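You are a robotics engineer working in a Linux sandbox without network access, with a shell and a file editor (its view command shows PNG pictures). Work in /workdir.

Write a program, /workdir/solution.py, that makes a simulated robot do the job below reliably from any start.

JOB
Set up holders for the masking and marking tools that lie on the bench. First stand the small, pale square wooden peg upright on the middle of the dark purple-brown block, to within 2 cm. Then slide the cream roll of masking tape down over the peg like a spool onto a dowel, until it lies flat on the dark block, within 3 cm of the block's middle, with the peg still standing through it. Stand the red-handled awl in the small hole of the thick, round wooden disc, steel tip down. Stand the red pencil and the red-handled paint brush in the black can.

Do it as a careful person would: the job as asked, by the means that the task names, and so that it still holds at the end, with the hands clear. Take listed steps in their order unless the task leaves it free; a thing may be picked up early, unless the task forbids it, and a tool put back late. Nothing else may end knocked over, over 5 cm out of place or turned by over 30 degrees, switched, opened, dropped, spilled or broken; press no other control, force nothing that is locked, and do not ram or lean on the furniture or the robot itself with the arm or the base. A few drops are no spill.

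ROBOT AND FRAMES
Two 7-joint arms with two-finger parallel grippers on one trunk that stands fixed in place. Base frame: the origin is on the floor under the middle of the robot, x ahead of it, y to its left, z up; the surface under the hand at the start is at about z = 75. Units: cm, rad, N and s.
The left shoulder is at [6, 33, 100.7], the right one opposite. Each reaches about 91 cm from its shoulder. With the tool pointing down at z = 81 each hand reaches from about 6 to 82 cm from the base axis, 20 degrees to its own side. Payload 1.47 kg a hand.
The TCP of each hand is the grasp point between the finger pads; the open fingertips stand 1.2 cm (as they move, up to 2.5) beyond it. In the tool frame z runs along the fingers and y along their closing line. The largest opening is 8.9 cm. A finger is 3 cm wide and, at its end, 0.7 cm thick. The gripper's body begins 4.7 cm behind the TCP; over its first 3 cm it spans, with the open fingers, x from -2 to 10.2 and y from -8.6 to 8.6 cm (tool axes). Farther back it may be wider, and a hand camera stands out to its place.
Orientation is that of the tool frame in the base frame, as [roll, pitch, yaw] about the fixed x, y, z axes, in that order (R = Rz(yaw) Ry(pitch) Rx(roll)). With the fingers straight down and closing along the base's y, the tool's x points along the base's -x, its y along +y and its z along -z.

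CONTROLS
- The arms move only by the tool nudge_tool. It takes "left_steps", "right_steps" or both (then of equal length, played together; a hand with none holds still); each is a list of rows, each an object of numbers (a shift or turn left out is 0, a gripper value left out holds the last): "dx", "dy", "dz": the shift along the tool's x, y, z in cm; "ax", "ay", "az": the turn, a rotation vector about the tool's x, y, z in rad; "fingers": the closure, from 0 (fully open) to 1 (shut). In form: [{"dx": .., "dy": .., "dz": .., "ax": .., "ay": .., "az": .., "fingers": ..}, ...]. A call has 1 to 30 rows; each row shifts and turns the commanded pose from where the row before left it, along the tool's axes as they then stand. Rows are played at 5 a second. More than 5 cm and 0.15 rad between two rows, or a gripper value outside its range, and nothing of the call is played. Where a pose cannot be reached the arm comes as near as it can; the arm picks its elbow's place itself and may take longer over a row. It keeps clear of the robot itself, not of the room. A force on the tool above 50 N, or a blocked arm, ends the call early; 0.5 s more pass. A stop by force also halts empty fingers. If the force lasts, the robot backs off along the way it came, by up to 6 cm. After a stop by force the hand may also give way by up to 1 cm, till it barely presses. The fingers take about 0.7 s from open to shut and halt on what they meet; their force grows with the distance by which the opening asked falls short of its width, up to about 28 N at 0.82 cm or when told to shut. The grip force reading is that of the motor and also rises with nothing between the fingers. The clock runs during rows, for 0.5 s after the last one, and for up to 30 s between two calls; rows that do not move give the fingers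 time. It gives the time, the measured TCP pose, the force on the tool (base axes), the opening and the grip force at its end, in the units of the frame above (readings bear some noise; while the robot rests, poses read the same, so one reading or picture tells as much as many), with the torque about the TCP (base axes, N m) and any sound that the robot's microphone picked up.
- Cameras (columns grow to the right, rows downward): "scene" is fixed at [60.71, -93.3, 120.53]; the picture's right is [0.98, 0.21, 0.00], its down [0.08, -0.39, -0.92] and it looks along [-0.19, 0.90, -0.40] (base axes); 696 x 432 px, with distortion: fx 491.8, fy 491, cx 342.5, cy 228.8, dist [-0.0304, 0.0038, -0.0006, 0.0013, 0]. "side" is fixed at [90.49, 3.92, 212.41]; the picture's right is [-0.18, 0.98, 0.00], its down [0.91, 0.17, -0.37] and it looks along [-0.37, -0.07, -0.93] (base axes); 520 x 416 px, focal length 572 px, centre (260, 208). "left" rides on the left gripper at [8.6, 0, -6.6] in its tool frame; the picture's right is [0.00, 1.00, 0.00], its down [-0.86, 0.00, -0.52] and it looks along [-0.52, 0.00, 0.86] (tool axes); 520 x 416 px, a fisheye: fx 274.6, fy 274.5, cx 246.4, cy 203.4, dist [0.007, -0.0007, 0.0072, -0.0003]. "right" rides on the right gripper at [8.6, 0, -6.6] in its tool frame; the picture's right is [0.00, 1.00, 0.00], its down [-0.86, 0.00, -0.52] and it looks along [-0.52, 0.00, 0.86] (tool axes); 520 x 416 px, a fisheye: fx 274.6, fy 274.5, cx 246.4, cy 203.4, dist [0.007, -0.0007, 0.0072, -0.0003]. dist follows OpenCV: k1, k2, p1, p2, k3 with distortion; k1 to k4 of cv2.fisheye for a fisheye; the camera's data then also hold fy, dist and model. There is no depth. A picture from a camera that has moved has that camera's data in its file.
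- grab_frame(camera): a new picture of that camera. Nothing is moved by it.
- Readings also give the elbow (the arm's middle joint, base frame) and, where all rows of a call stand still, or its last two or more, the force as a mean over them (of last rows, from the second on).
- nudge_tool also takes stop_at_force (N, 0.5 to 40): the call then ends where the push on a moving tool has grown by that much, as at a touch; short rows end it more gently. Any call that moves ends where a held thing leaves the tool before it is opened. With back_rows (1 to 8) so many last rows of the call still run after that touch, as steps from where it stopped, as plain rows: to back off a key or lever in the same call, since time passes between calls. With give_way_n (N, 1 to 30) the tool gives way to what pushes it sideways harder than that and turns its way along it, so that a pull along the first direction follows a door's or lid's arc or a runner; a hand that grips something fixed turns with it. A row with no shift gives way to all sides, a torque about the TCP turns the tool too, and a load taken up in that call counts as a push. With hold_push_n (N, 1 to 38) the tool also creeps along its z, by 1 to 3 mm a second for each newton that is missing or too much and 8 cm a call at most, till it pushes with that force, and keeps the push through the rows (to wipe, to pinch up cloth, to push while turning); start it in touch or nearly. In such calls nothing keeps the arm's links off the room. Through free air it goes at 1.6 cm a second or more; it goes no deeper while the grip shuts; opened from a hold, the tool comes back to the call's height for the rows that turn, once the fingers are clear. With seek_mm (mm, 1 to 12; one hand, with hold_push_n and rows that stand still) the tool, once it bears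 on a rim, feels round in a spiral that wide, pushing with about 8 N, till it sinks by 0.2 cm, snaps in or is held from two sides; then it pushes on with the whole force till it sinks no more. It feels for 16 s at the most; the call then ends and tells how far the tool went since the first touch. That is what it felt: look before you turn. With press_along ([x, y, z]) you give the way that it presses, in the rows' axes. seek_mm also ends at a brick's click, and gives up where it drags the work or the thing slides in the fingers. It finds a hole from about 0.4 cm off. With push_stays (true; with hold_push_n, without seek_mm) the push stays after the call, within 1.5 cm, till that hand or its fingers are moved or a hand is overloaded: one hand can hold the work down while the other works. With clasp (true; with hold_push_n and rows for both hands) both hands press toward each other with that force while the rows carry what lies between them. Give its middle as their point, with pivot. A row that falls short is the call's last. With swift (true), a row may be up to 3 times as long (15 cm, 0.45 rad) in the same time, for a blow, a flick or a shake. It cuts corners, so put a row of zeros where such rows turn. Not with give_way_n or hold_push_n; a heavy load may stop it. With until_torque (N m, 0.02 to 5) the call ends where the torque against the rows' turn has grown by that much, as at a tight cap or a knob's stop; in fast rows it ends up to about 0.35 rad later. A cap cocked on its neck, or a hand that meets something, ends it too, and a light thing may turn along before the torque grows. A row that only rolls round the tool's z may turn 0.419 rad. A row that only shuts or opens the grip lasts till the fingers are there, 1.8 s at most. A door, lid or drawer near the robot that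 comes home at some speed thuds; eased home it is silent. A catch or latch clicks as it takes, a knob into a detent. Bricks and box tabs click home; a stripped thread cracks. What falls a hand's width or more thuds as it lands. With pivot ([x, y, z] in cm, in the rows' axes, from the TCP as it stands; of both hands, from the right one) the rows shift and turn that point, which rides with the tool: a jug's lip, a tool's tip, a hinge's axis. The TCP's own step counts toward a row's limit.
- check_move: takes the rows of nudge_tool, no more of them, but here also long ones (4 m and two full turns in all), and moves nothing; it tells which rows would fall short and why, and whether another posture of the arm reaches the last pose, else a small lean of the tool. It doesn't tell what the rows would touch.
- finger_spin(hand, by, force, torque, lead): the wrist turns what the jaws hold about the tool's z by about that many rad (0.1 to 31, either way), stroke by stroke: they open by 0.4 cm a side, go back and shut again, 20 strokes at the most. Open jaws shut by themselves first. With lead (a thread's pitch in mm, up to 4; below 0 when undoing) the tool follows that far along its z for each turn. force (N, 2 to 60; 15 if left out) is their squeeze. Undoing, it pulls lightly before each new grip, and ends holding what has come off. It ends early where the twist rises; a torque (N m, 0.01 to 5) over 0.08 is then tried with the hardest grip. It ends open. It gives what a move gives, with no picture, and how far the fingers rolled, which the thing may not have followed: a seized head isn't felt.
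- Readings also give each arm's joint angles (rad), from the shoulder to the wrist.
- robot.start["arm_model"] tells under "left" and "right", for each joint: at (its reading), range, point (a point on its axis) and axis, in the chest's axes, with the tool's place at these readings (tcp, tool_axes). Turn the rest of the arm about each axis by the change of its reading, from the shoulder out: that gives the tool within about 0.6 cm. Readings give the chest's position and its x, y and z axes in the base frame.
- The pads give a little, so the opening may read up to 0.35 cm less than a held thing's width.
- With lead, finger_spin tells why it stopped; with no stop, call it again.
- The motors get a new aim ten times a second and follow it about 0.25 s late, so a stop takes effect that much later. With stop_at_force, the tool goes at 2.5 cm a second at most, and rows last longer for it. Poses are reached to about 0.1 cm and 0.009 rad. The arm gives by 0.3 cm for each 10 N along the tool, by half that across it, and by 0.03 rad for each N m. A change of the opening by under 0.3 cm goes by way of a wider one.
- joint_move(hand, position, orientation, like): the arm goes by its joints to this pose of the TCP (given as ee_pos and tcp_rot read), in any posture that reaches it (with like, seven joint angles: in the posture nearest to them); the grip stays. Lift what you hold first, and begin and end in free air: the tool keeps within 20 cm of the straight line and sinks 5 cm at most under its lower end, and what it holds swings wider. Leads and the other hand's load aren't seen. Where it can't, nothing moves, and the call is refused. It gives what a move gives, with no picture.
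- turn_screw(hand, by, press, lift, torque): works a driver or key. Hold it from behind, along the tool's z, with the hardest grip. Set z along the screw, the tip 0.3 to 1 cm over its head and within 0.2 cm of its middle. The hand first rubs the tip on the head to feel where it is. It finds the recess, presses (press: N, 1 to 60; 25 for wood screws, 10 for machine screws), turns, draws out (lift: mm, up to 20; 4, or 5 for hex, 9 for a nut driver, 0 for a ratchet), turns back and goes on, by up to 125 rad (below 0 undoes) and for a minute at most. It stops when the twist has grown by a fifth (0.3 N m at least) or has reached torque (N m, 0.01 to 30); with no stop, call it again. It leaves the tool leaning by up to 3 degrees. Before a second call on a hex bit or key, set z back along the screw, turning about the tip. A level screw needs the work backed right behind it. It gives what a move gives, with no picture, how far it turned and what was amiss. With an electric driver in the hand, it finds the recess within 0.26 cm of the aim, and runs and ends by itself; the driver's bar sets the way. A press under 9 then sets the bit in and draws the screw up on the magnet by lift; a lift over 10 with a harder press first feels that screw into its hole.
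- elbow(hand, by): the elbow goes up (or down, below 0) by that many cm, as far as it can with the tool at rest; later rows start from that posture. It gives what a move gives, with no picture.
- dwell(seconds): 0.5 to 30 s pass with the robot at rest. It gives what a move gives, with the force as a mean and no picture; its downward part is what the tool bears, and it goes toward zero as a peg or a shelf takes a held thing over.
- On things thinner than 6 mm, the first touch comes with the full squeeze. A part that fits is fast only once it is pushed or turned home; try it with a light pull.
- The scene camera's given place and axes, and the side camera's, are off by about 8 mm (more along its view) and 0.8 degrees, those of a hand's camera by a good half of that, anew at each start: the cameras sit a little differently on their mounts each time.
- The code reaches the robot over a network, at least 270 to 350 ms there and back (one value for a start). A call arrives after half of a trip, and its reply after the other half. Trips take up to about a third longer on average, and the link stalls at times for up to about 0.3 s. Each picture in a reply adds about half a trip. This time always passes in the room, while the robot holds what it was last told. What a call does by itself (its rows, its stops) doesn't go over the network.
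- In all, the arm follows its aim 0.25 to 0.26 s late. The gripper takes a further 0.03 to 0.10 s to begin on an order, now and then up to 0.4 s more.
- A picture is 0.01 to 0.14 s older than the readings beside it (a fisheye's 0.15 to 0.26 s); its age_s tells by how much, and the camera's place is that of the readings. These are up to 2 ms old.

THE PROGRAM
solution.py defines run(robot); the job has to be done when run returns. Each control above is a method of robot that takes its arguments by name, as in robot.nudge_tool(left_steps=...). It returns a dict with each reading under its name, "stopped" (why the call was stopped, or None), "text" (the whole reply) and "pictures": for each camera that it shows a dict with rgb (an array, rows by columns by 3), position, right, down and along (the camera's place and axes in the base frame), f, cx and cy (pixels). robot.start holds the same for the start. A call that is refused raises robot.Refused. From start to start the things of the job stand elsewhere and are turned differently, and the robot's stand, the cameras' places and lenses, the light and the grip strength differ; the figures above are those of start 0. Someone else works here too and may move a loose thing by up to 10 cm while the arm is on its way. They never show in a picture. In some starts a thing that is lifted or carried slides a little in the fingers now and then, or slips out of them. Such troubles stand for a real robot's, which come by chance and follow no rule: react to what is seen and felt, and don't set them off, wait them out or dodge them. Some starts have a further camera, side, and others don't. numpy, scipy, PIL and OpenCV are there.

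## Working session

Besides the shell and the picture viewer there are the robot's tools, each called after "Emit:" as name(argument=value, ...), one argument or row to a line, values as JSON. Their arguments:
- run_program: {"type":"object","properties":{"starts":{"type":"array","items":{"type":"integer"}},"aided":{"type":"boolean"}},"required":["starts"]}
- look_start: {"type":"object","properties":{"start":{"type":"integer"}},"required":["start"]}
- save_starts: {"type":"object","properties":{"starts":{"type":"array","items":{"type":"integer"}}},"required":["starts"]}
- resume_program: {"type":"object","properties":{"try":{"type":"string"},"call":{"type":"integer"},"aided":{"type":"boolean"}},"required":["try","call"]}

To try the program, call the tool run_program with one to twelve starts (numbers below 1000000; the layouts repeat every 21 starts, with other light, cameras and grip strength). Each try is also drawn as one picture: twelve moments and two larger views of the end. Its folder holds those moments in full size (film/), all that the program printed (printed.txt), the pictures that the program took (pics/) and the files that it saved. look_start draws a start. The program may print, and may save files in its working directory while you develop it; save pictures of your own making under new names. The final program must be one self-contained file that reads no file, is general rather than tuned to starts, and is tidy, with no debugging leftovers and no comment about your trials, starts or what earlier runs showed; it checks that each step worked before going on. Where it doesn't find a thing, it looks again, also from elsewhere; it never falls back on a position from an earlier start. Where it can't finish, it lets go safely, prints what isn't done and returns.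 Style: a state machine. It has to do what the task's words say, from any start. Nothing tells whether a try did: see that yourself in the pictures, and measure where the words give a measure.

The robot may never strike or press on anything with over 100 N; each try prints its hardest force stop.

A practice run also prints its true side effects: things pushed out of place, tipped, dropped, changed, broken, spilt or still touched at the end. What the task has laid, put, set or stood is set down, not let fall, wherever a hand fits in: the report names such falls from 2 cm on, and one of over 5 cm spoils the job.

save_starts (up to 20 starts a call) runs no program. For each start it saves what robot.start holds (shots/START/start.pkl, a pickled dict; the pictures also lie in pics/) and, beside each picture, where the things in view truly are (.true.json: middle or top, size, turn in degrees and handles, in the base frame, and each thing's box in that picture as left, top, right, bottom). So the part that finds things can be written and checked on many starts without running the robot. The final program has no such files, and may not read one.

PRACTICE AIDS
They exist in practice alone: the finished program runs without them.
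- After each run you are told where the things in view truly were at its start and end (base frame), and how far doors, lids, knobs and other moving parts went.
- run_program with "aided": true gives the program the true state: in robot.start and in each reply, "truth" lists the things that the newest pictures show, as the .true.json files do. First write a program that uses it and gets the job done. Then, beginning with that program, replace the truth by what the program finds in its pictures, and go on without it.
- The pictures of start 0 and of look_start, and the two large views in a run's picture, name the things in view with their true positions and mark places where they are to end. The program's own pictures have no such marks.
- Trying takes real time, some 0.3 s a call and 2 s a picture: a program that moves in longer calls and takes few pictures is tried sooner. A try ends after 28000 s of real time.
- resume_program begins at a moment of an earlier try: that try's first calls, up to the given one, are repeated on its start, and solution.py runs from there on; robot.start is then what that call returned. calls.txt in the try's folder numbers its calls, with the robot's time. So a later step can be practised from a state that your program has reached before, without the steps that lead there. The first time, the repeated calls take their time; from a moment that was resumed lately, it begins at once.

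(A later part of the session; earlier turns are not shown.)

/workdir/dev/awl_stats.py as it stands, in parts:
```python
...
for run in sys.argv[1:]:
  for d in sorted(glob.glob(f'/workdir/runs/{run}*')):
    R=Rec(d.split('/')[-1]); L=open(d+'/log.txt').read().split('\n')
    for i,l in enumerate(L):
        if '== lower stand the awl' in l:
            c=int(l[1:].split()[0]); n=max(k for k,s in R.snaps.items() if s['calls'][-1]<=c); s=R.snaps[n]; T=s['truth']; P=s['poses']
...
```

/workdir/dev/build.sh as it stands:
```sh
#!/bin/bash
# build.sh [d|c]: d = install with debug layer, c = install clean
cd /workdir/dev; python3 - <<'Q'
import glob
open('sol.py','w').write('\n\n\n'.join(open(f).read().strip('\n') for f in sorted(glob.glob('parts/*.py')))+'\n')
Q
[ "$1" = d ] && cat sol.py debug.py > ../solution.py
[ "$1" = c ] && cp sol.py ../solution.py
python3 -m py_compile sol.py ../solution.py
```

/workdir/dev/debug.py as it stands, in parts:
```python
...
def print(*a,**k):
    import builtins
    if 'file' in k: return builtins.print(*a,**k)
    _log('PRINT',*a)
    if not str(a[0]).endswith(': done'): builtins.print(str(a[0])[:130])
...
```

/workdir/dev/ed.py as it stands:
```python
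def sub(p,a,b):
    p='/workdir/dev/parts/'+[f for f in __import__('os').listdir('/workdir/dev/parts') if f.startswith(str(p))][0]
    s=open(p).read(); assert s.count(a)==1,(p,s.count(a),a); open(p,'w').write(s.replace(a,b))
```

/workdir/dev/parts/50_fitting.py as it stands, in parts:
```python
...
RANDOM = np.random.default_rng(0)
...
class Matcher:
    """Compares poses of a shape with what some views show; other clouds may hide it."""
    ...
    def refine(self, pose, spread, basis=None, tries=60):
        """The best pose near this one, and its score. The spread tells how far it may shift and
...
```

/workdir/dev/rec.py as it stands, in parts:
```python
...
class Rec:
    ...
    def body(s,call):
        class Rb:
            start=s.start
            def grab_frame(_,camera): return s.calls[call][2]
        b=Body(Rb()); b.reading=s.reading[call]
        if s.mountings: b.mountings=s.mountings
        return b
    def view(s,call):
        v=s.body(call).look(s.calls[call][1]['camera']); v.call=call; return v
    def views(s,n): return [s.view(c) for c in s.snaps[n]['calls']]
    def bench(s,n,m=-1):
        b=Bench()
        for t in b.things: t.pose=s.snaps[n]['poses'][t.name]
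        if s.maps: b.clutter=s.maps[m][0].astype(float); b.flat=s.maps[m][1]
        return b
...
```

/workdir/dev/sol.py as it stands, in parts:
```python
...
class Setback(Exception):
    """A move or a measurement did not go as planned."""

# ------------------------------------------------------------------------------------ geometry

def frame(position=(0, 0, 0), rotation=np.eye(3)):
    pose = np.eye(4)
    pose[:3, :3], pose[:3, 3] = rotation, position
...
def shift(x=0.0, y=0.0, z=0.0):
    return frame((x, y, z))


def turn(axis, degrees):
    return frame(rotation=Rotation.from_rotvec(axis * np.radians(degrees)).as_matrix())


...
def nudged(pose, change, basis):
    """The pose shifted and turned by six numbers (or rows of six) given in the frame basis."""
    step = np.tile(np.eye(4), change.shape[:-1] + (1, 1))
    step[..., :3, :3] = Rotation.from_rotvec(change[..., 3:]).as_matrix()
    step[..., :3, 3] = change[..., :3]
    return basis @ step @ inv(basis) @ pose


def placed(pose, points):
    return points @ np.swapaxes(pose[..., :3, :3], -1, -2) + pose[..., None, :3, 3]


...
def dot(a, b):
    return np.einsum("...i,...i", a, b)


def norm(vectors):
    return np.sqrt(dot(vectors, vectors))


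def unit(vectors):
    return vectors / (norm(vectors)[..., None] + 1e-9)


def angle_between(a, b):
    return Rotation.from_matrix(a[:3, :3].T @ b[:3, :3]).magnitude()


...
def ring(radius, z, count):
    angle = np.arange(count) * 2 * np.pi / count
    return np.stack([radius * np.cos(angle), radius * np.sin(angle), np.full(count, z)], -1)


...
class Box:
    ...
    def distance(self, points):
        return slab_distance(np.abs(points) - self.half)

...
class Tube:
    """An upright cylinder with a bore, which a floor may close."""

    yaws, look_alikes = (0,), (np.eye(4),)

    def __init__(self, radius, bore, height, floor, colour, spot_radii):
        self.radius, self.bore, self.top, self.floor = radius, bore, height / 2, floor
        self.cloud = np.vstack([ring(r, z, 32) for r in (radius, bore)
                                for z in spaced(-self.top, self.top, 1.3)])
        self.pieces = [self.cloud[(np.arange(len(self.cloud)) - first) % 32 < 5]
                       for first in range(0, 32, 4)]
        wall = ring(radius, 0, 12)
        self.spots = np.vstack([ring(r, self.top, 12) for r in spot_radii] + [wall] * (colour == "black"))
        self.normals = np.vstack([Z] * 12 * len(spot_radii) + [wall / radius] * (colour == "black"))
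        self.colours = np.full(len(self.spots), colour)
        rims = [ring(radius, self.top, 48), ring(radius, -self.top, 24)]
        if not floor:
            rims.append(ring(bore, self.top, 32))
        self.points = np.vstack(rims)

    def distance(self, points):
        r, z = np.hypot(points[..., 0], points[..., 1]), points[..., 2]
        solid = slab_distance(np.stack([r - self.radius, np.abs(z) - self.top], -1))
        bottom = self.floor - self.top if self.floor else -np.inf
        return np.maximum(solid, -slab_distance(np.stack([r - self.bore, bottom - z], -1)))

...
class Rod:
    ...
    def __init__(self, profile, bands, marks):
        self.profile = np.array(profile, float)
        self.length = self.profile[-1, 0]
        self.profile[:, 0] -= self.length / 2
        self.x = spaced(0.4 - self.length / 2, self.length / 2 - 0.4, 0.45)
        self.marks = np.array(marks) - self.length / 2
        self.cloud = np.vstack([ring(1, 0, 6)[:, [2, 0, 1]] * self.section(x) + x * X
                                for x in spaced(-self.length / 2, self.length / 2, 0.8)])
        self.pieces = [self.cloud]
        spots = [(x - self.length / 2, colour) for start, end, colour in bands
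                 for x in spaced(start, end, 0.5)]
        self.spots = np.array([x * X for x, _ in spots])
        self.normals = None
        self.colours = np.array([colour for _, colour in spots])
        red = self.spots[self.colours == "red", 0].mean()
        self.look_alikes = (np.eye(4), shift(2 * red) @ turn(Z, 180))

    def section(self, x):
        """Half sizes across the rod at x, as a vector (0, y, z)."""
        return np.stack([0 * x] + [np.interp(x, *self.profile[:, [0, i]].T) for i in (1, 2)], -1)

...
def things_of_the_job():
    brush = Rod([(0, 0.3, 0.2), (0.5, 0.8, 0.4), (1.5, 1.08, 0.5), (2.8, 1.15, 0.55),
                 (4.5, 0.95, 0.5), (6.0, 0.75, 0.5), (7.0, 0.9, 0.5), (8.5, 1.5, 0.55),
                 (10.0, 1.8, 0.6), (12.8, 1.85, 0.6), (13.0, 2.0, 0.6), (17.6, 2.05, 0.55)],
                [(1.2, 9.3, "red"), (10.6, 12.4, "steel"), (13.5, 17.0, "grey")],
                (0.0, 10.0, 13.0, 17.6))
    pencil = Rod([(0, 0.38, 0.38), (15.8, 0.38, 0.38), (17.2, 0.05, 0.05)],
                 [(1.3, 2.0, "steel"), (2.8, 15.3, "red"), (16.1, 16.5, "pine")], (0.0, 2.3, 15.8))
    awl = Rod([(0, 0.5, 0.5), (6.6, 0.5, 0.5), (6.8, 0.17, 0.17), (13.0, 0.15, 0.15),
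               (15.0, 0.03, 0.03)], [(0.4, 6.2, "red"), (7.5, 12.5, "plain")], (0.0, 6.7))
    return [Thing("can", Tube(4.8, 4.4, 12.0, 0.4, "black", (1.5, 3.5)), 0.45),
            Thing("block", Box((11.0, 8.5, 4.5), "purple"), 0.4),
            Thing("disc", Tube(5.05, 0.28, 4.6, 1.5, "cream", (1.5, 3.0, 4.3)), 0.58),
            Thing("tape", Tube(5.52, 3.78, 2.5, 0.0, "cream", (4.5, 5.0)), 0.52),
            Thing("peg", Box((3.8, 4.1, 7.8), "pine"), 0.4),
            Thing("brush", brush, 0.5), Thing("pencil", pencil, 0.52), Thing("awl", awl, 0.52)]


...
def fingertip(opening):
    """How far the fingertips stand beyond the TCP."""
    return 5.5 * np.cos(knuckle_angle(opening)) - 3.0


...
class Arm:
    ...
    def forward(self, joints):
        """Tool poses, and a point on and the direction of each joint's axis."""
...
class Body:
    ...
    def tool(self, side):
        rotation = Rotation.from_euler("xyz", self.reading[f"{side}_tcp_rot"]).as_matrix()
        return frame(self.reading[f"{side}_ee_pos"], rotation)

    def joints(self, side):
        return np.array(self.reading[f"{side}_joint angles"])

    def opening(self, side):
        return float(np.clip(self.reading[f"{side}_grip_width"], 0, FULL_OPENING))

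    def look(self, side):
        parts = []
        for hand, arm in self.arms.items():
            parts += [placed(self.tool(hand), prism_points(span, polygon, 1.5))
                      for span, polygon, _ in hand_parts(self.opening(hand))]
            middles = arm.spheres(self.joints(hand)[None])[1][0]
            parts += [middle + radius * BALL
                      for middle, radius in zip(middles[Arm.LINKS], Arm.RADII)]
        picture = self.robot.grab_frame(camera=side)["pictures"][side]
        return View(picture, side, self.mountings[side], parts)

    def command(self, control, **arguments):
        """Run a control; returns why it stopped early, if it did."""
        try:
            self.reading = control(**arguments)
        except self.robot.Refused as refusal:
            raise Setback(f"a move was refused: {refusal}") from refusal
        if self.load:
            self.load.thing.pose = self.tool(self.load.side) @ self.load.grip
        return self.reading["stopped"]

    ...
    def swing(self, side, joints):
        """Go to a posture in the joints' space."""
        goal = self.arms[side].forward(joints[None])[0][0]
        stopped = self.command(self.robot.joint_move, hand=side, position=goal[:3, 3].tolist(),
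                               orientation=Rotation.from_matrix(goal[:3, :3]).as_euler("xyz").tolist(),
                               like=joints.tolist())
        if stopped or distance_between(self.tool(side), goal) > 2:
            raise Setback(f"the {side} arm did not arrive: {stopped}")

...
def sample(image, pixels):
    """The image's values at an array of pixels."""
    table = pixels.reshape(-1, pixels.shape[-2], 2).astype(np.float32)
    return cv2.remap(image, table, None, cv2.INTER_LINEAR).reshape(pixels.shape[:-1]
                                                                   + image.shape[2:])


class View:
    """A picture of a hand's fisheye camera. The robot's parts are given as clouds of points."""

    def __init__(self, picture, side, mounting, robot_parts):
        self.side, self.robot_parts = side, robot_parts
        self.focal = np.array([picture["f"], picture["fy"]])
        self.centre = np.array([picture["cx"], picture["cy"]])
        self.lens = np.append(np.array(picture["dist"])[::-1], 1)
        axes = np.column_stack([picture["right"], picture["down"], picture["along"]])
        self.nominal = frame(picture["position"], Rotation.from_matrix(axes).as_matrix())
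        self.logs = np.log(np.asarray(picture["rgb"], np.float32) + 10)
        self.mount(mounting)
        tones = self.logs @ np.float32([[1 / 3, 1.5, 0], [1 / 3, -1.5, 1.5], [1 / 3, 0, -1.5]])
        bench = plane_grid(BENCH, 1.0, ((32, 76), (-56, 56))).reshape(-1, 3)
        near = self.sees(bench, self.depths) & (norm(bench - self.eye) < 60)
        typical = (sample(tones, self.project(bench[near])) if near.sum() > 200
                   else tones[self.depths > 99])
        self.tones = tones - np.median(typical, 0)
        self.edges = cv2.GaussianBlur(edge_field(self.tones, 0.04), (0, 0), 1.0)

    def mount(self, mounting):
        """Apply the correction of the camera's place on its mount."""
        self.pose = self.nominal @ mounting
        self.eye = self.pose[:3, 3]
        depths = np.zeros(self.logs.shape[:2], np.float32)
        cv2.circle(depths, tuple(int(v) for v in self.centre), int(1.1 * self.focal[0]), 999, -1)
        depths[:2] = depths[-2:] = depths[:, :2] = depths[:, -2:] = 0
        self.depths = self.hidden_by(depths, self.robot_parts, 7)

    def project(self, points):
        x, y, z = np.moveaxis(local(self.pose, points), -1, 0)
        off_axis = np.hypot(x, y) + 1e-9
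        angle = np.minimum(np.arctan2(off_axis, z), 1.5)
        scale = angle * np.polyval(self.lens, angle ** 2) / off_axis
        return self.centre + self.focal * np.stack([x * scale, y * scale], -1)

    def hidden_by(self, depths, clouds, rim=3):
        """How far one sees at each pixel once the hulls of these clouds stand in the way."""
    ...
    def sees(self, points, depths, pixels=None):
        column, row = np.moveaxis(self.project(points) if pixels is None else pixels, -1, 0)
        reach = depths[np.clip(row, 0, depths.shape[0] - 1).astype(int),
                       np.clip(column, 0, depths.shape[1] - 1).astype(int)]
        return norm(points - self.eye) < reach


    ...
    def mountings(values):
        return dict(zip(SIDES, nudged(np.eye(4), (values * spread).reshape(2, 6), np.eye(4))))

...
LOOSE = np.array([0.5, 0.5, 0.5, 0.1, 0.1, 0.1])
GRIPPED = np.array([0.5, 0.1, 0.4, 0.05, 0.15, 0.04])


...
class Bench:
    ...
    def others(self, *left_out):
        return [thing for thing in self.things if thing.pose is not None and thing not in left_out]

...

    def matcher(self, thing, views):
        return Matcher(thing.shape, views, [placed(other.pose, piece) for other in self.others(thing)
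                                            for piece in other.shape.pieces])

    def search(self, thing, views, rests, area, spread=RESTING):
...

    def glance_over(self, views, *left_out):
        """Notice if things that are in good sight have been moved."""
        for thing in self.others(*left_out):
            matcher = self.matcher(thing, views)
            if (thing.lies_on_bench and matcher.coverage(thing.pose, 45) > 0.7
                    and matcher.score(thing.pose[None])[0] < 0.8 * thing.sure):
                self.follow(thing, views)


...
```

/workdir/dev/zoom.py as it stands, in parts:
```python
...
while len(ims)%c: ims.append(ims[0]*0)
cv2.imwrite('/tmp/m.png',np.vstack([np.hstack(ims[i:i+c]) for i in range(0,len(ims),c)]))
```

```bash
cd /workdir/dev
python3 - <<'P'
from ed import sub
# ---- shapes
sub(20,"""        wall = ring(radius, 0, 12)
        self.spots = np.vstack([ring(r, self.top, 12) for r in spot_radii] + [wall] * (colour == "black"))
        self.normals = np.vstack([Z] * 12 * len(spot_radii) + [wall / radius] * (colour == "black"))
""","""        self.spots = np.vstack([ring(r, self.top if r < radius else 0, 12) for r in spot_radii])
        self.normals = np.where(self.spots[:, 2:] > 0, Z, self.spots / radius)
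""")
sub(20,'''"black", (1.5, 3.5))''','''"black", (1.5, 3.5, 4.8))''')
sub(20,'''    """An upright cylinder with a bore, which a floor may close."""''','''    """An upright cylinder with a bore, which a floor may close. Its spots are on rings on its
    top or, at the full radius, around its wall."""''')
sub(20,"""        self.cloud = np.vstack([ring(1, 0, 6)[:, [2, 0, 1]] * self.section(x) + x * X""","""        self.cloud = np.vstack([ring(1, 0, 8)[:, [2, 0, 1]] * self.section(x) + x * X""")
# ---- views
sub(40,'''    """A picture of a hand's fisheye camera. The robot's parts are given as clouds of points."""

    def __init__(self, picture, side, mounting, robot_parts):''','''    """A picture of a hand's fisheye camera, with its tones taken against those of the bench.
    The robot's parts and the things on the bench are given as clouds of points."""

    def __init__(self, picture, side, mounting, robot_parts, things):''')
sub(40,"""        near = self.sees(bench, self.depths) & (norm(bench - self.eye) < 60)
""","""        near = self.sees(bench, self.hidden_by(self.depths, things)) & (norm(bench - self.eye) < 60)
""")
sub(40,"self.hidden_by(depths, self.robot_parts, 7)","self.hidden_by(depths, self.robot_parts, 5)")
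sub(30,"    def look(self, side):","    def look(self, side, things):")
sub(30,"View(picture, side, self.mountings[side], parts)","View(picture, side, self.mountings[side], parts, things)")
sub(30,'''        """Go to a posture in the joints' space."""
        goal = self.arms[side].forward(joints[None])[0][0]
        stopped = self.command(self.robot.joint_move, hand=side, position=goal[:3, 3].tolist(),
                               orientation=Rotation.from_matrix(goal[:3, :3]).as_euler("xyz").tolist(),
                               like=joints.tolist())
''','''        """Go to a posture in the joints' space."""
        goal = self.arms[side].forward(joints[None])[0][0]
        stopped = self.command(self.robot.joint_move, hand=side, position=goal[:3, 3].tolist(),
                               orientation=roll_pitch_yaw(goal), like=joints.tolist())
''')
sub(30,'''            raise Setback(f"a move was refused: {refusal}") from refusal''','''            raise Refusal(f"a move was refused: {refusal}") from refusal''')
sub(10,'''

# ------------------------------------------------------------------------------------ geometry
''','''

class Refusal(Setback):
    """The robot would not make a move, and stands as before."""


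# ------------------------------------------------------------------------------------ geometry
''')
sub(10,'''def angle_between(a, b):''','''def roll_pitch_yaw(pose):
    yaw = np.arctan2(pose[1, 0], pose[0, 0])
    rest = turn(Z, -np.degrees(yaw)) @ pose
    return [float(np.arctan2(-rest[1, 2], rest[1, 1])), float(np.arctan2(-rest[2, 0], rest[0, 0])),
            float(yaw)]


def angle_between(a, b):''')
# ---- fitting
s=open('parts/50_fitting.py').read()
s+='''

def tip_beside_hole(view, hole):
    """A view's measure of how far a dark, upright spike hangs beside a small hole: the direction
    across the view and the distance along it. None if the two cannot be made out."""
    step, sight = 0.04, unit(view.eye - hole)
    aside = unit(np.cross(Z, sight))
    up = np.cross(sight, aside)
    across, along = np.arange(-30, 31) * step, np.arange(-30, 85) * step
    grid = hole + across[:, None] * aside + along[:, None, None] * up
    light = ndimage.gaussian_filter(sample(view.tones, view.project(grid))[..., 0], 1.5)
    beside = np.minimum(np.roll(light, 11, 1), np.roll(light, -11, 1))
    ridge = np.where(np.abs(across) < 0.7, beside - light, 0)
    spot = np.minimum(ridge, np.roll(light, 11, 0) - light)[15:46]
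    row = 15 + ndimage.gaussian_filter(spot, 2).max(1).argmax()
    first = row + int(max(1.2 * up[2], 0.5) / step)
    profiles = [ridge[row - 1:row + 2].mean(0), ridge[first:first + 22].mean(0)]
    if spot.max() < 0.2 or profiles[1].max() < 0.08:
        return None
    hole_at, tip_at = (np.average(across, weights=np.maximum(profile - 0.5 * profile.max(), 0))
                       for profile in profiles)
    return aside, tip_at - hole_at
'''
open('parts/50_fitting.py','w').write(s)
# ---- bench
sub(60,"""    def matcher(self, thing, views):
        return Matcher(thing.shape, views, [placed(other.pose, piece) for other in self.others(thing)
                                            for piece in other.shape.pieces])
""","""    def pieces(self, *left_out):
        return [placed(thing.pose, piece) for thing in self.others(*left_out)
                for piece in thing.shape.pieces]

    def matcher(self, thing, views):
        return Matcher(thing.shape, views, self.pieces(thing))
""")
sub(60,"""    def glance_over(""","""    def follow_held(self, thing, views, pads):
        \"\"\"Fit a thing between a hand's pads to new views, also if it has slid or turned there.
        Tells whether it could be made out.\"\"\"
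        matcher = self.matcher(thing, views)
        on_pads = placed(pads, np.array(list(product((-1.5, 0, 1.5), (0,), (-1.5, 0, 1.5)))))
        slides = np.zeros((1, 6))
        for scale in (1, 0.3, 0.12):
            slides = np.repeat(slides, 1200 // len(slides), 0)
            slides += scale * RANDOM.normal(size=slides.shape)
            poses = nudged(thing.pose, slides * SLIDING, pads)
            held = thing.shape.distance(placed(inv(poses), on_pads)).min(1) < 0.6
            worth = matcher.score(np.vstack([thing.pose[None], poses]))[1:] * held
            best = np.argsort(0.002 * dot(slides, slides) - worth)[:30]
            slides = slides[best]
        fits = [matcher.refine(pose, GRIPPED, pads) for pose in (thing.pose, *poses[best[:2]])]
        pose, score = max(fits, key=lambda fit: fit[1] + 0.03 * (fit is fits[0]))
        if score > 0.8 * thing.sure:
            thing.pose = pose
        return score > 0.8 * thing.sure

    def glance_over(""")
sub(60,"""GRIPPED = np.array([0.5, 0.1, 0.4, 0.05, 0.15, 0.04])
""","""GRIPPED = np.array([0.4, 0.1, 0.4, 0.05, 0.08, 0.04])
SLIDING = np.array([1.3, 0, 1.6, 0, 0.25, 0])
""")
sub(30,"""    def joints(self, side):""","""    def pads(self, side):
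        return self.tool(side) @ shift(z=fingertip(self.opening(side)) - 1.5)

    def joints(self, side):""")
s=open('rec.py').read()
s=s.replace("""    def view(s,call):
        v=s.body(call).look(s.calls[call][1]['camera']); v.call=call; return v
    def views(s,n): return [s.view(c) for c in s.snaps[n]['calls']]""","""    def view(s,call,things=[]):
        v=s.body(call).look(s.calls[call][1]['camera'],things); v.call=call; return v
    def views(s,n): return [s.view(c,s.bench(n).pieces()) for c in s.snaps[n]['calls']]""")
open('rec.py','w').write(s)
P
bash build.sh; cat > t_hole.py <<'P'
from rec import *
ims=[]
for run in sys.argv[1:]:
  for d in sorted(glob.glob(f'/workdir/runs/{run}*')):
    R=Rec(d.split('/')[-1]); L=open(d+'/log.txt').read().split('\n')
    for i,l in enumerate(L):
        if '== lower stand the awl' in l:
            c=int(l[1:].split()[0]); n=max(k for k,s in R.snaps.items() if s['calls'][-1]<=c); s=R.snaps[n]; P=s['poses']
            V=R.views(n); hole=P['disc'][:3,3]+2.3*Z; ok=not any('SETBACK' in x for x in L[i:i+5]); M=[tip_beside_hole(v,hole) for v in V]
            print(d[-7:],c,'ok  ' if ok else 'MISS',[m and round(m[1],2) for m in M])
            for v,m in zip(V,M):
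                sight=unit(v.eye-hole); aside=unit(np.cross(Z,sight)); up=np.cross(sight,aside)
                g=hole+(np.arange(-30,31)*.04)[:,None]*aside+(np.arange(-30,85)*.04)[:,None,None]*up
                im=np.clip(np.exp(sample(v.logs,v.project(g)))-10,0,255).astype(np.uint8)[::-1,:,::-1]; im=cv2.resize(im,None,fx=1.6,fy=1.6)
                cv2.putText(im,'None' if m is None else f'{m[1]:.2f}',(2,178),0,.45,(0,120,0) if ok else (0,0,255),1); ims.append(im)
c=14
while len(ims)%c: ims.append(ims[0]*0)
cv2.imwrite('/tmp/m.png',np.vstack([np.hstack(ims[i:i+c]) for i in range(0,len(ims),c)]))
P
python3 t_hole.py 010 011 > /dev/null
```

```text
(no output)
```

View /tmp/m.png

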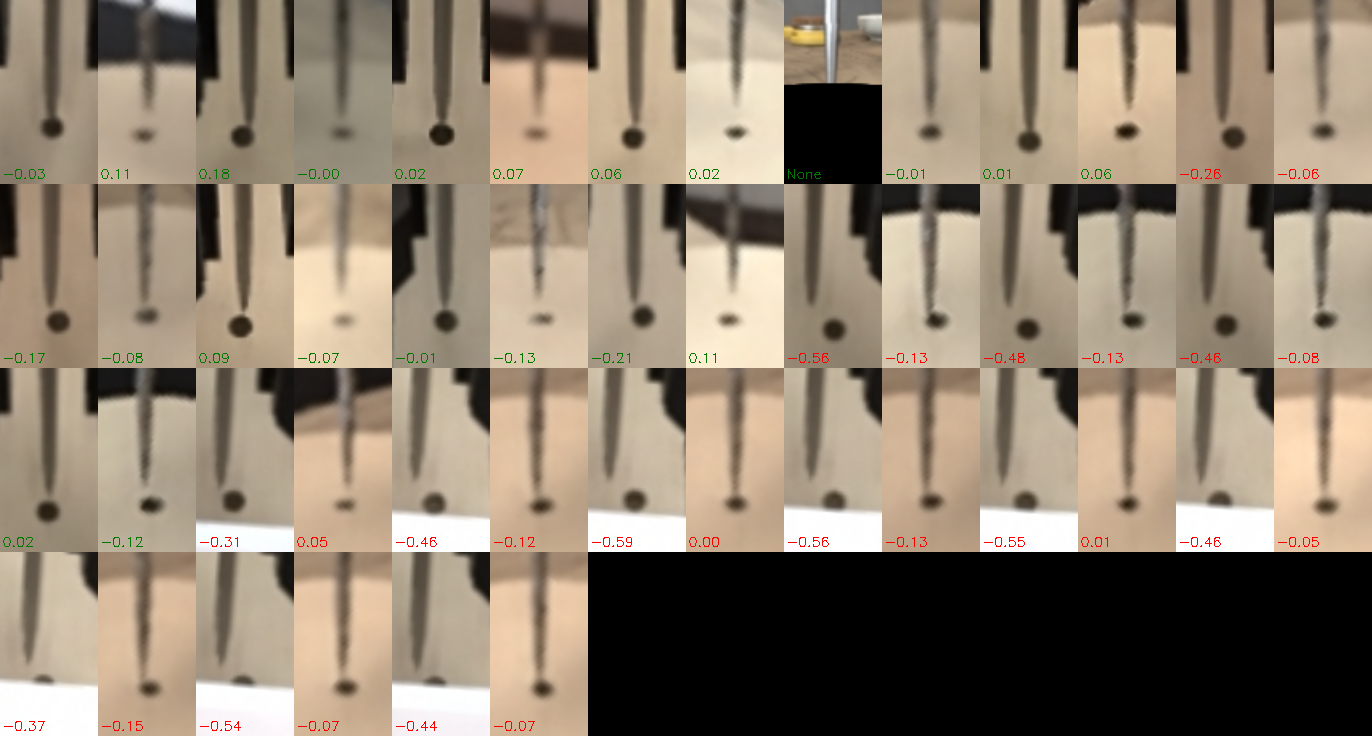

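```bash
cd /workdir/dev; wc -l parts/*; cat build.sh; cat parts/10_head* parts/20_shapes*
```

```text
  128 parts/10_head.py
  173 parts/20_shapes.py
  210 parts/30_body.py
  171 parts/40_views.py
  166 parts/50_fitting.py
  132 parts/60_bench.py
  273 parts/70_planner.py
  214 parts/80_steps.py
  320 parts/90_job.py
 1787 total
#!/bin/bash
# build.sh [d|c]: d = install with debug layer, c = install clean
cd /workdir/dev; python3 - <<'Q'
import glob
open('sol.py','w').write('\n\n\n'.join(open(f).read().strip('\n') for f in sorted(glob.glob('parts/*.py')))+'\n')
Q
[ "$1" = d ] && cat sol.py debug.py > ../solution.py
[ "$1" = c ] && cp sol.py ../solution.py
python3 -m py_compile sol.py ../solution.py
"""Set up holders for the masking and marking tools on the bench.

The hand cameras survey the bench, calibrate themselves on its grain and map the clutter. Each
thing is then tracked by fitting a model of its outline and colours to the pictures. A state
machine (class Job) takes the steps in turn: plan, approach, grasp, carry, align, lower, release
and check, with states to find a thing again and to give up safely.

Units are cm, N and s; angles are in rad unless they are called degrees. Poses are 4 x 4 matrices.
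"""

from collections import Counter
from dataclasses import dataclass
from enum import Enum, auto
from functools import lru_cache
from itertools import combinations, product

import cv2
import numpy as np
from numpy.linalg import inv
from scipy import fft, ndimage
from scipy.sparse.csgraph import dijkstra
from scipy.spatial.distance import cdist
from scipy.spatial.transform import Rotation

BENCH = 75.0
AREA = ((16.0, 96.0), (-76.0, 68.0))
FULL_OPENING = 8.88
SIDES = ("left", "right")
X, Y, Z = np.eye(3)


class Setback(Exception):
    """A move or a measurement did not go as planned."""


class Refusal(Setback):
    """The robot would not make a move, and stands as before."""


# ------------------------------------------------------------------------------------ geometry

def frame(position=(0, 0, 0), rotation=np.eye(3)):
    pose = np.eye(4)
    pose[:3, :3], pose[:3, 3] = rotation, position
    return pose


def shift(x=0.0, y=0.0, z=0.0):
    return frame((x, y, z))


def turn(axis, degrees):
    return frame(rotation=Rotation.from_rotvec(axis * np.radians(degrees)).as_matrix())


def raised(pose, height):
    return shift(z=height) @ pose


def nudged(pose, change, basis):
    """The pose shifted and turned by six numbers (or rows of six) given in the frame basis."""
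    step = np.tile(np.eye(4), change.shape[:-1] + (1, 1))
    step[..., :3, :3] = Rotation.from_rotvec(change[..., 3:]).as_matrix()
    step[..., :3, 3] = change[..., :3]
    return basis @ step @ inv(basis) @ pose


def placed(pose, points):
    return points @ np.swapaxes(pose[..., :3, :3], -1, -2) + pose[..., None, :3, 3]


def local(pose, points):
    return (points - pose[:3, 3]) @ pose[:3, :3]


def dot(a, b):
    return np.einsum("...i,...i", a, b)


def norm(vectors):
    return np.sqrt(dot(vectors, vectors))


def unit(vectors):
    return vectors / (norm(vectors)[..., None] + 1e-9)


def roll_pitch_yaw(pose):
    yaw = np.arctan2(pose[1, 0], pose[0, 0])
    rest = turn(Z, -np.degrees(yaw)) @ pose
    return [float(np.arctan2(-rest[1, 2], rest[1, 1])), float(np.arctan2(-rest[2, 0], rest[0, 0])),
            float(yaw)]


def angle_between(a, b):
    return Rotation.from_matrix(a[:3, :3].T @ b[:3, :3]).magnitude()


def distance_between(a, b):
    return norm(a[:3, 3] - b[:3, 3])


def line_of_poses(a, b, stride, swing=0.12):
    """Poses along the straight way from a to b, without a."""
    twist = Rotation.from_matrix(a[:3, :3].T @ b[:3, :3]).as_rotvec()
    count = int(max(distance_between(a, b) / stride, norm(twist) / swing)) + 1
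    return [frame(a[:3, 3] + (b[:3, 3] - a[:3, 3]) * t,
                  a[:3, :3] @ Rotation.from_rotvec(twist * t).as_matrix())
            for t in np.arange(1, count + 1) / count]


def spaced(low, high, step):
    return np.linspace(low, high, int(np.ceil(abs(high - low) / step)) + 1)


def plane_grid(z, step, area=AREA):
    x, y = np.meshgrid(np.arange(*area[0], step), np.arange(*area[1], step), indexing="ij")
    return np.stack([x, y, np.full_like(x, z)], -1)


def ring(radius, z, count):
    angle = np.arange(count) * 2 * np.pi / count
    return np.stack([radius * np.cos(angle), radius * np.sin(angle), np.full(count, z)], -1)


def slab_distance(excess):
    """Signed distance to an intersection of slabs, from how far each one is exceeded."""
    return norm(np.maximum(excess, 0)) + np.minimum(excess.max(-1), 0)
# -------------------------------------------------------------------------------------- shapes
#
# Every shape has, in its own frame:
#   cloud            points on its surface
#   pieces           clouds whose hulls make it up
#   distance(p)      signed distance of points to it
#   outline(eye)     points and tangents of its edges, and which of them the eye sees
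#   spots, colours   points on it and the names of the colours expected there
#   yaws             the turns, in degrees, in which to look for it
#   look_alikes      changes of its pose that look much the same

class Box:
    yaws, look_alikes = range(0, 180, 6), (np.eye(4), turn(Z, 90))

    def __init__(self, size, colour):
        self.half = np.array(size) / 2
        points, tangents, faces = [], [], []
        for axis, a, b in product(range(3), (-1, 1), (-1, 1)):
            along, first, second = np.roll(np.eye(3), -axis, 0) * [[1], [a], [b]]
            for t in np.linspace(-0.85, 0.85, 9):
                points.append((first + second + t * along) * self.half)
                tangents.append(along)
                faces.append((first, second))
        self.points, self.tangents, self.faces = map(np.array, (points, tangents, faces))
        lattice = np.array(list(product(*(spaced(-1, 1, 0.9 / h) for h in self.half))))
        self.cloud = lattice[np.abs(lattice).max(1) == 1] * self.half
        self.pieces = [self.cloud]
        lattice = np.array(list(product((-1, -0.6, 0, 0.6, 1), repeat=3)))
        lattice = lattice[(np.abs(lattice) == 1).sum(1) == 1]
        self.spots, self.normals = lattice * self.half, np.trunc(lattice)
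        self.colours = np.full(len(self.spots), colour)

    def distance(self, points):
        return slab_distance(np.abs(points) - self.half)

    def outline(self, eye):
        sight = unit(eye[..., None, :] - self.points)
        seen = (dot(sight[..., None, :], self.faces) > 0.08).any(-1)
        return self.points + 0 * sight, self.tangents + 0 * sight, seen


class Tube:
    """An upright cylinder with a bore, which a floor may close. Its spots are on rings on its
    top or, at the full radius, around its wall."""

    yaws, look_alikes = (0,), (np.eye(4),)

    def __init__(self, radius, bore, height, floor, colour, spot_radii):
        self.radius, self.bore, self.top, self.floor = radius, bore, height / 2, floor
        self.cloud = np.vstack([ring(r, z, 32) for r in (radius, bore)
                                for z in spaced(-self.top, self.top, 1.3)])
        self.pieces = [self.cloud[(np.arange(len(self.cloud)) - first) % 32 < 5]
                       for first in range(0, 32, 4)]
        self.spots = np.vstack([ring(r, self.top if r < radius else 0, 12) for r in spot_radii])
        self.normals = np.where(self.spots[:, 2:] > 0, Z, self.spots / radius)
        self.colours = np.full(len(self.spots), colour)
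        rims = [ring(radius, self.top, 48), ring(radius, -self.top, 24)]
        if not floor:
            rims.append(ring(bore, self.top, 32))
        self.points = np.vstack(rims)

    def distance(self, points):
        r, z = np.hypot(points[..., 0], points[..., 1]), points[..., 2]
        solid = slab_distance(np.stack([r - self.radius, np.abs(z) - self.top], -1))
        bottom = self.floor - self.top if self.floor else -np.inf
        return np.maximum(solid, -slab_distance(np.stack([r - self.bore, bottom - z], -1)))

    def outline(self, eye):
        sight = unit(eye[..., None, :] - self.points)
        outward = unit(self.points * (1, 1, 0))
        seen = (self.points[:, 2] * sight[..., 2] > 0) | (dot(sight, outward) > 0.1)
        return self.points + 0 * sight, np.cross(Z, outward) + 0 * sight, seen


class Rod:
    """A slim thing along x. Its profile has rows of (place from the head, half width, half
    thickness); its bands have rows of (from, to, colour); marks are lines across it."""

    yaws = range(0, 360, 4)

    def __init__(self, profile, bands, marks):
        self.profile = np.array(profile, float)
        self.length = self.profile[-1, 0]
        self.profile[:, 0] -= self.length / 2
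        self.x = spaced(0.4 - self.length / 2, self.length / 2 - 0.4, 0.45)
        self.marks = np.array(marks) - self.length / 2
        self.cloud = np.vstack([ring(1, 0, 8)[:, [2, 0, 1]] * self.section(x) + x * X
                                for x in spaced(-self.length / 2, self.length / 2, 0.8)])
        self.pieces = [self.cloud]
        spots = [(x - self.length / 2, colour) for start, end, colour in bands
                 for x in spaced(start, end, 0.5)]
        self.spots = np.array([x * X for x, _ in spots])
        self.normals = None
        self.colours = np.array([colour for _, colour in spots])
        red = self.spots[self.colours == "red", 0].mean()
        self.look_alikes = (np.eye(4), shift(2 * red) @ turn(Z, 180))

    def section(self, x):
        """Half sizes across the rod at x, as a vector (0, y, z)."""
        return np.stack([0 * x] + [np.interp(x, *self.profile[:, [0, i]].T) for i in (1, 2)], -1)

    def distance(self, points):
        half = self.section(points[..., 0])[..., 1:]
        round_off = half.min(-1, keepdims=True)
        across = slab_distance(np.abs(points[..., 1:]) - half + round_off) - round_off[..., 0]
        return slab_distance(np.stack([np.abs(points[..., 0]) - self.length / 2, across], -1))

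    def outline(self, eye):
        side = unit(np.cross(X, eye))[..., None, :]
        front = unit(eye * (0, 1, 1))[..., None, :]

        def surface(x, towards):
            return x[:, None] * X + unit(towards * self.section(x)) * self.section(x)

        points = [surface(self.x, side), surface(self.x, -side)]
        tangents = [unit(surface(self.x + 0.2, s) - surface(self.x - 0.2, s))
                    for s in (side, -side)]
        for offset in (-0.4, 0, 0.4):
            middle = self.marks[:, None] * X
            points.append(middle + offset * (surface(self.marks, side) - middle)
                          + 0.5 * (surface(self.marks, front) - middle))
            tangents.append(side + 0 * middle)
        points, tangents = np.concatenate(points, -2), np.concatenate(tangents, -2)
        return points, tangents, np.ones(points.shape[:-1], bool)


@dataclass(eq=False)
class Thing:
    name: str
    shape: object
    sure: float  # the score from which a match counts as this thing
    pose: np.ndarray = None

    @property
    def position(self):
        return self.pose[:3, 3]

    @property
    def cloud(self):
        return placed(self.pose, self.shape.cloud)

    @property
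    def top(self):
        return self.cloud[:, 2].max()

    @property
    def bottom(self):
        return self.cloud[:, 2].min()

    @property
    def lies_on_bench(self):
        return self.bottom < BENCH + 0.3 and self.top < BENCH + 13

    def distance(self, points):
        return self.shape.distance(local(self.pose, points))


def things_of_the_job():
    brush = Rod([(0, 0.3, 0.2), (0.5, 0.8, 0.4), (1.5, 1.08, 0.5), (2.8, 1.15, 0.55),
                 (4.5, 0.95, 0.5), (6.0, 0.75, 0.5), (7.0, 0.9, 0.5), (8.5, 1.5, 0.55),
                 (10.0, 1.8, 0.6), (12.8, 1.85, 0.6), (13.0, 2.0, 0.6), (17.6, 2.05, 0.55)],
                [(1.2, 9.3, "red"), (10.6, 12.4, "steel"), (13.5, 17.0, "grey")],
                (0.0, 10.0, 13.0, 17.6))
    pencil = Rod([(0, 0.38, 0.38), (15.8, 0.38, 0.38), (17.2, 0.05, 0.05)],
                 [(1.3, 2.0, "steel"), (2.8, 15.3, "red"), (16.1, 16.5, "pine")], (0.0, 2.3, 15.8))
    awl = Rod([(0, 0.5, 0.5), (6.6, 0.5, 0.5), (6.8, 0.17, 0.17), (13.0, 0.15, 0.15),
               (15.0, 0.03, 0.03)], [(0.4, 6.2, "red"), (7.5, 12.5, "plain")], (0.0, 6.7))
    return [Thing("can", Tube(4.8, 4.4, 12.0, 0.4, "black", (1.5, 3.5, 4.8)), 0.45),
            Thing("block", Box((11.0, 8.5, 4.5), "purple"), 0.4),
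            Thing("disc", Tube(5.05, 0.28, 4.6, 1.5, "cream", (1.5, 3.0, 4.3)), 0.58),
            Thing("tape", Tube(5.52, 3.78, 2.5, 0.0, "cream", (4.5, 5.0)), 0.52),
            Thing("peg", Box((3.8, 4.1, 7.8), "pine"), 0.4),
            Thing("brush", brush, 0.5), Thing("pencil", pencil, 0.52), Thing("awl", awl, 0.52)]
```

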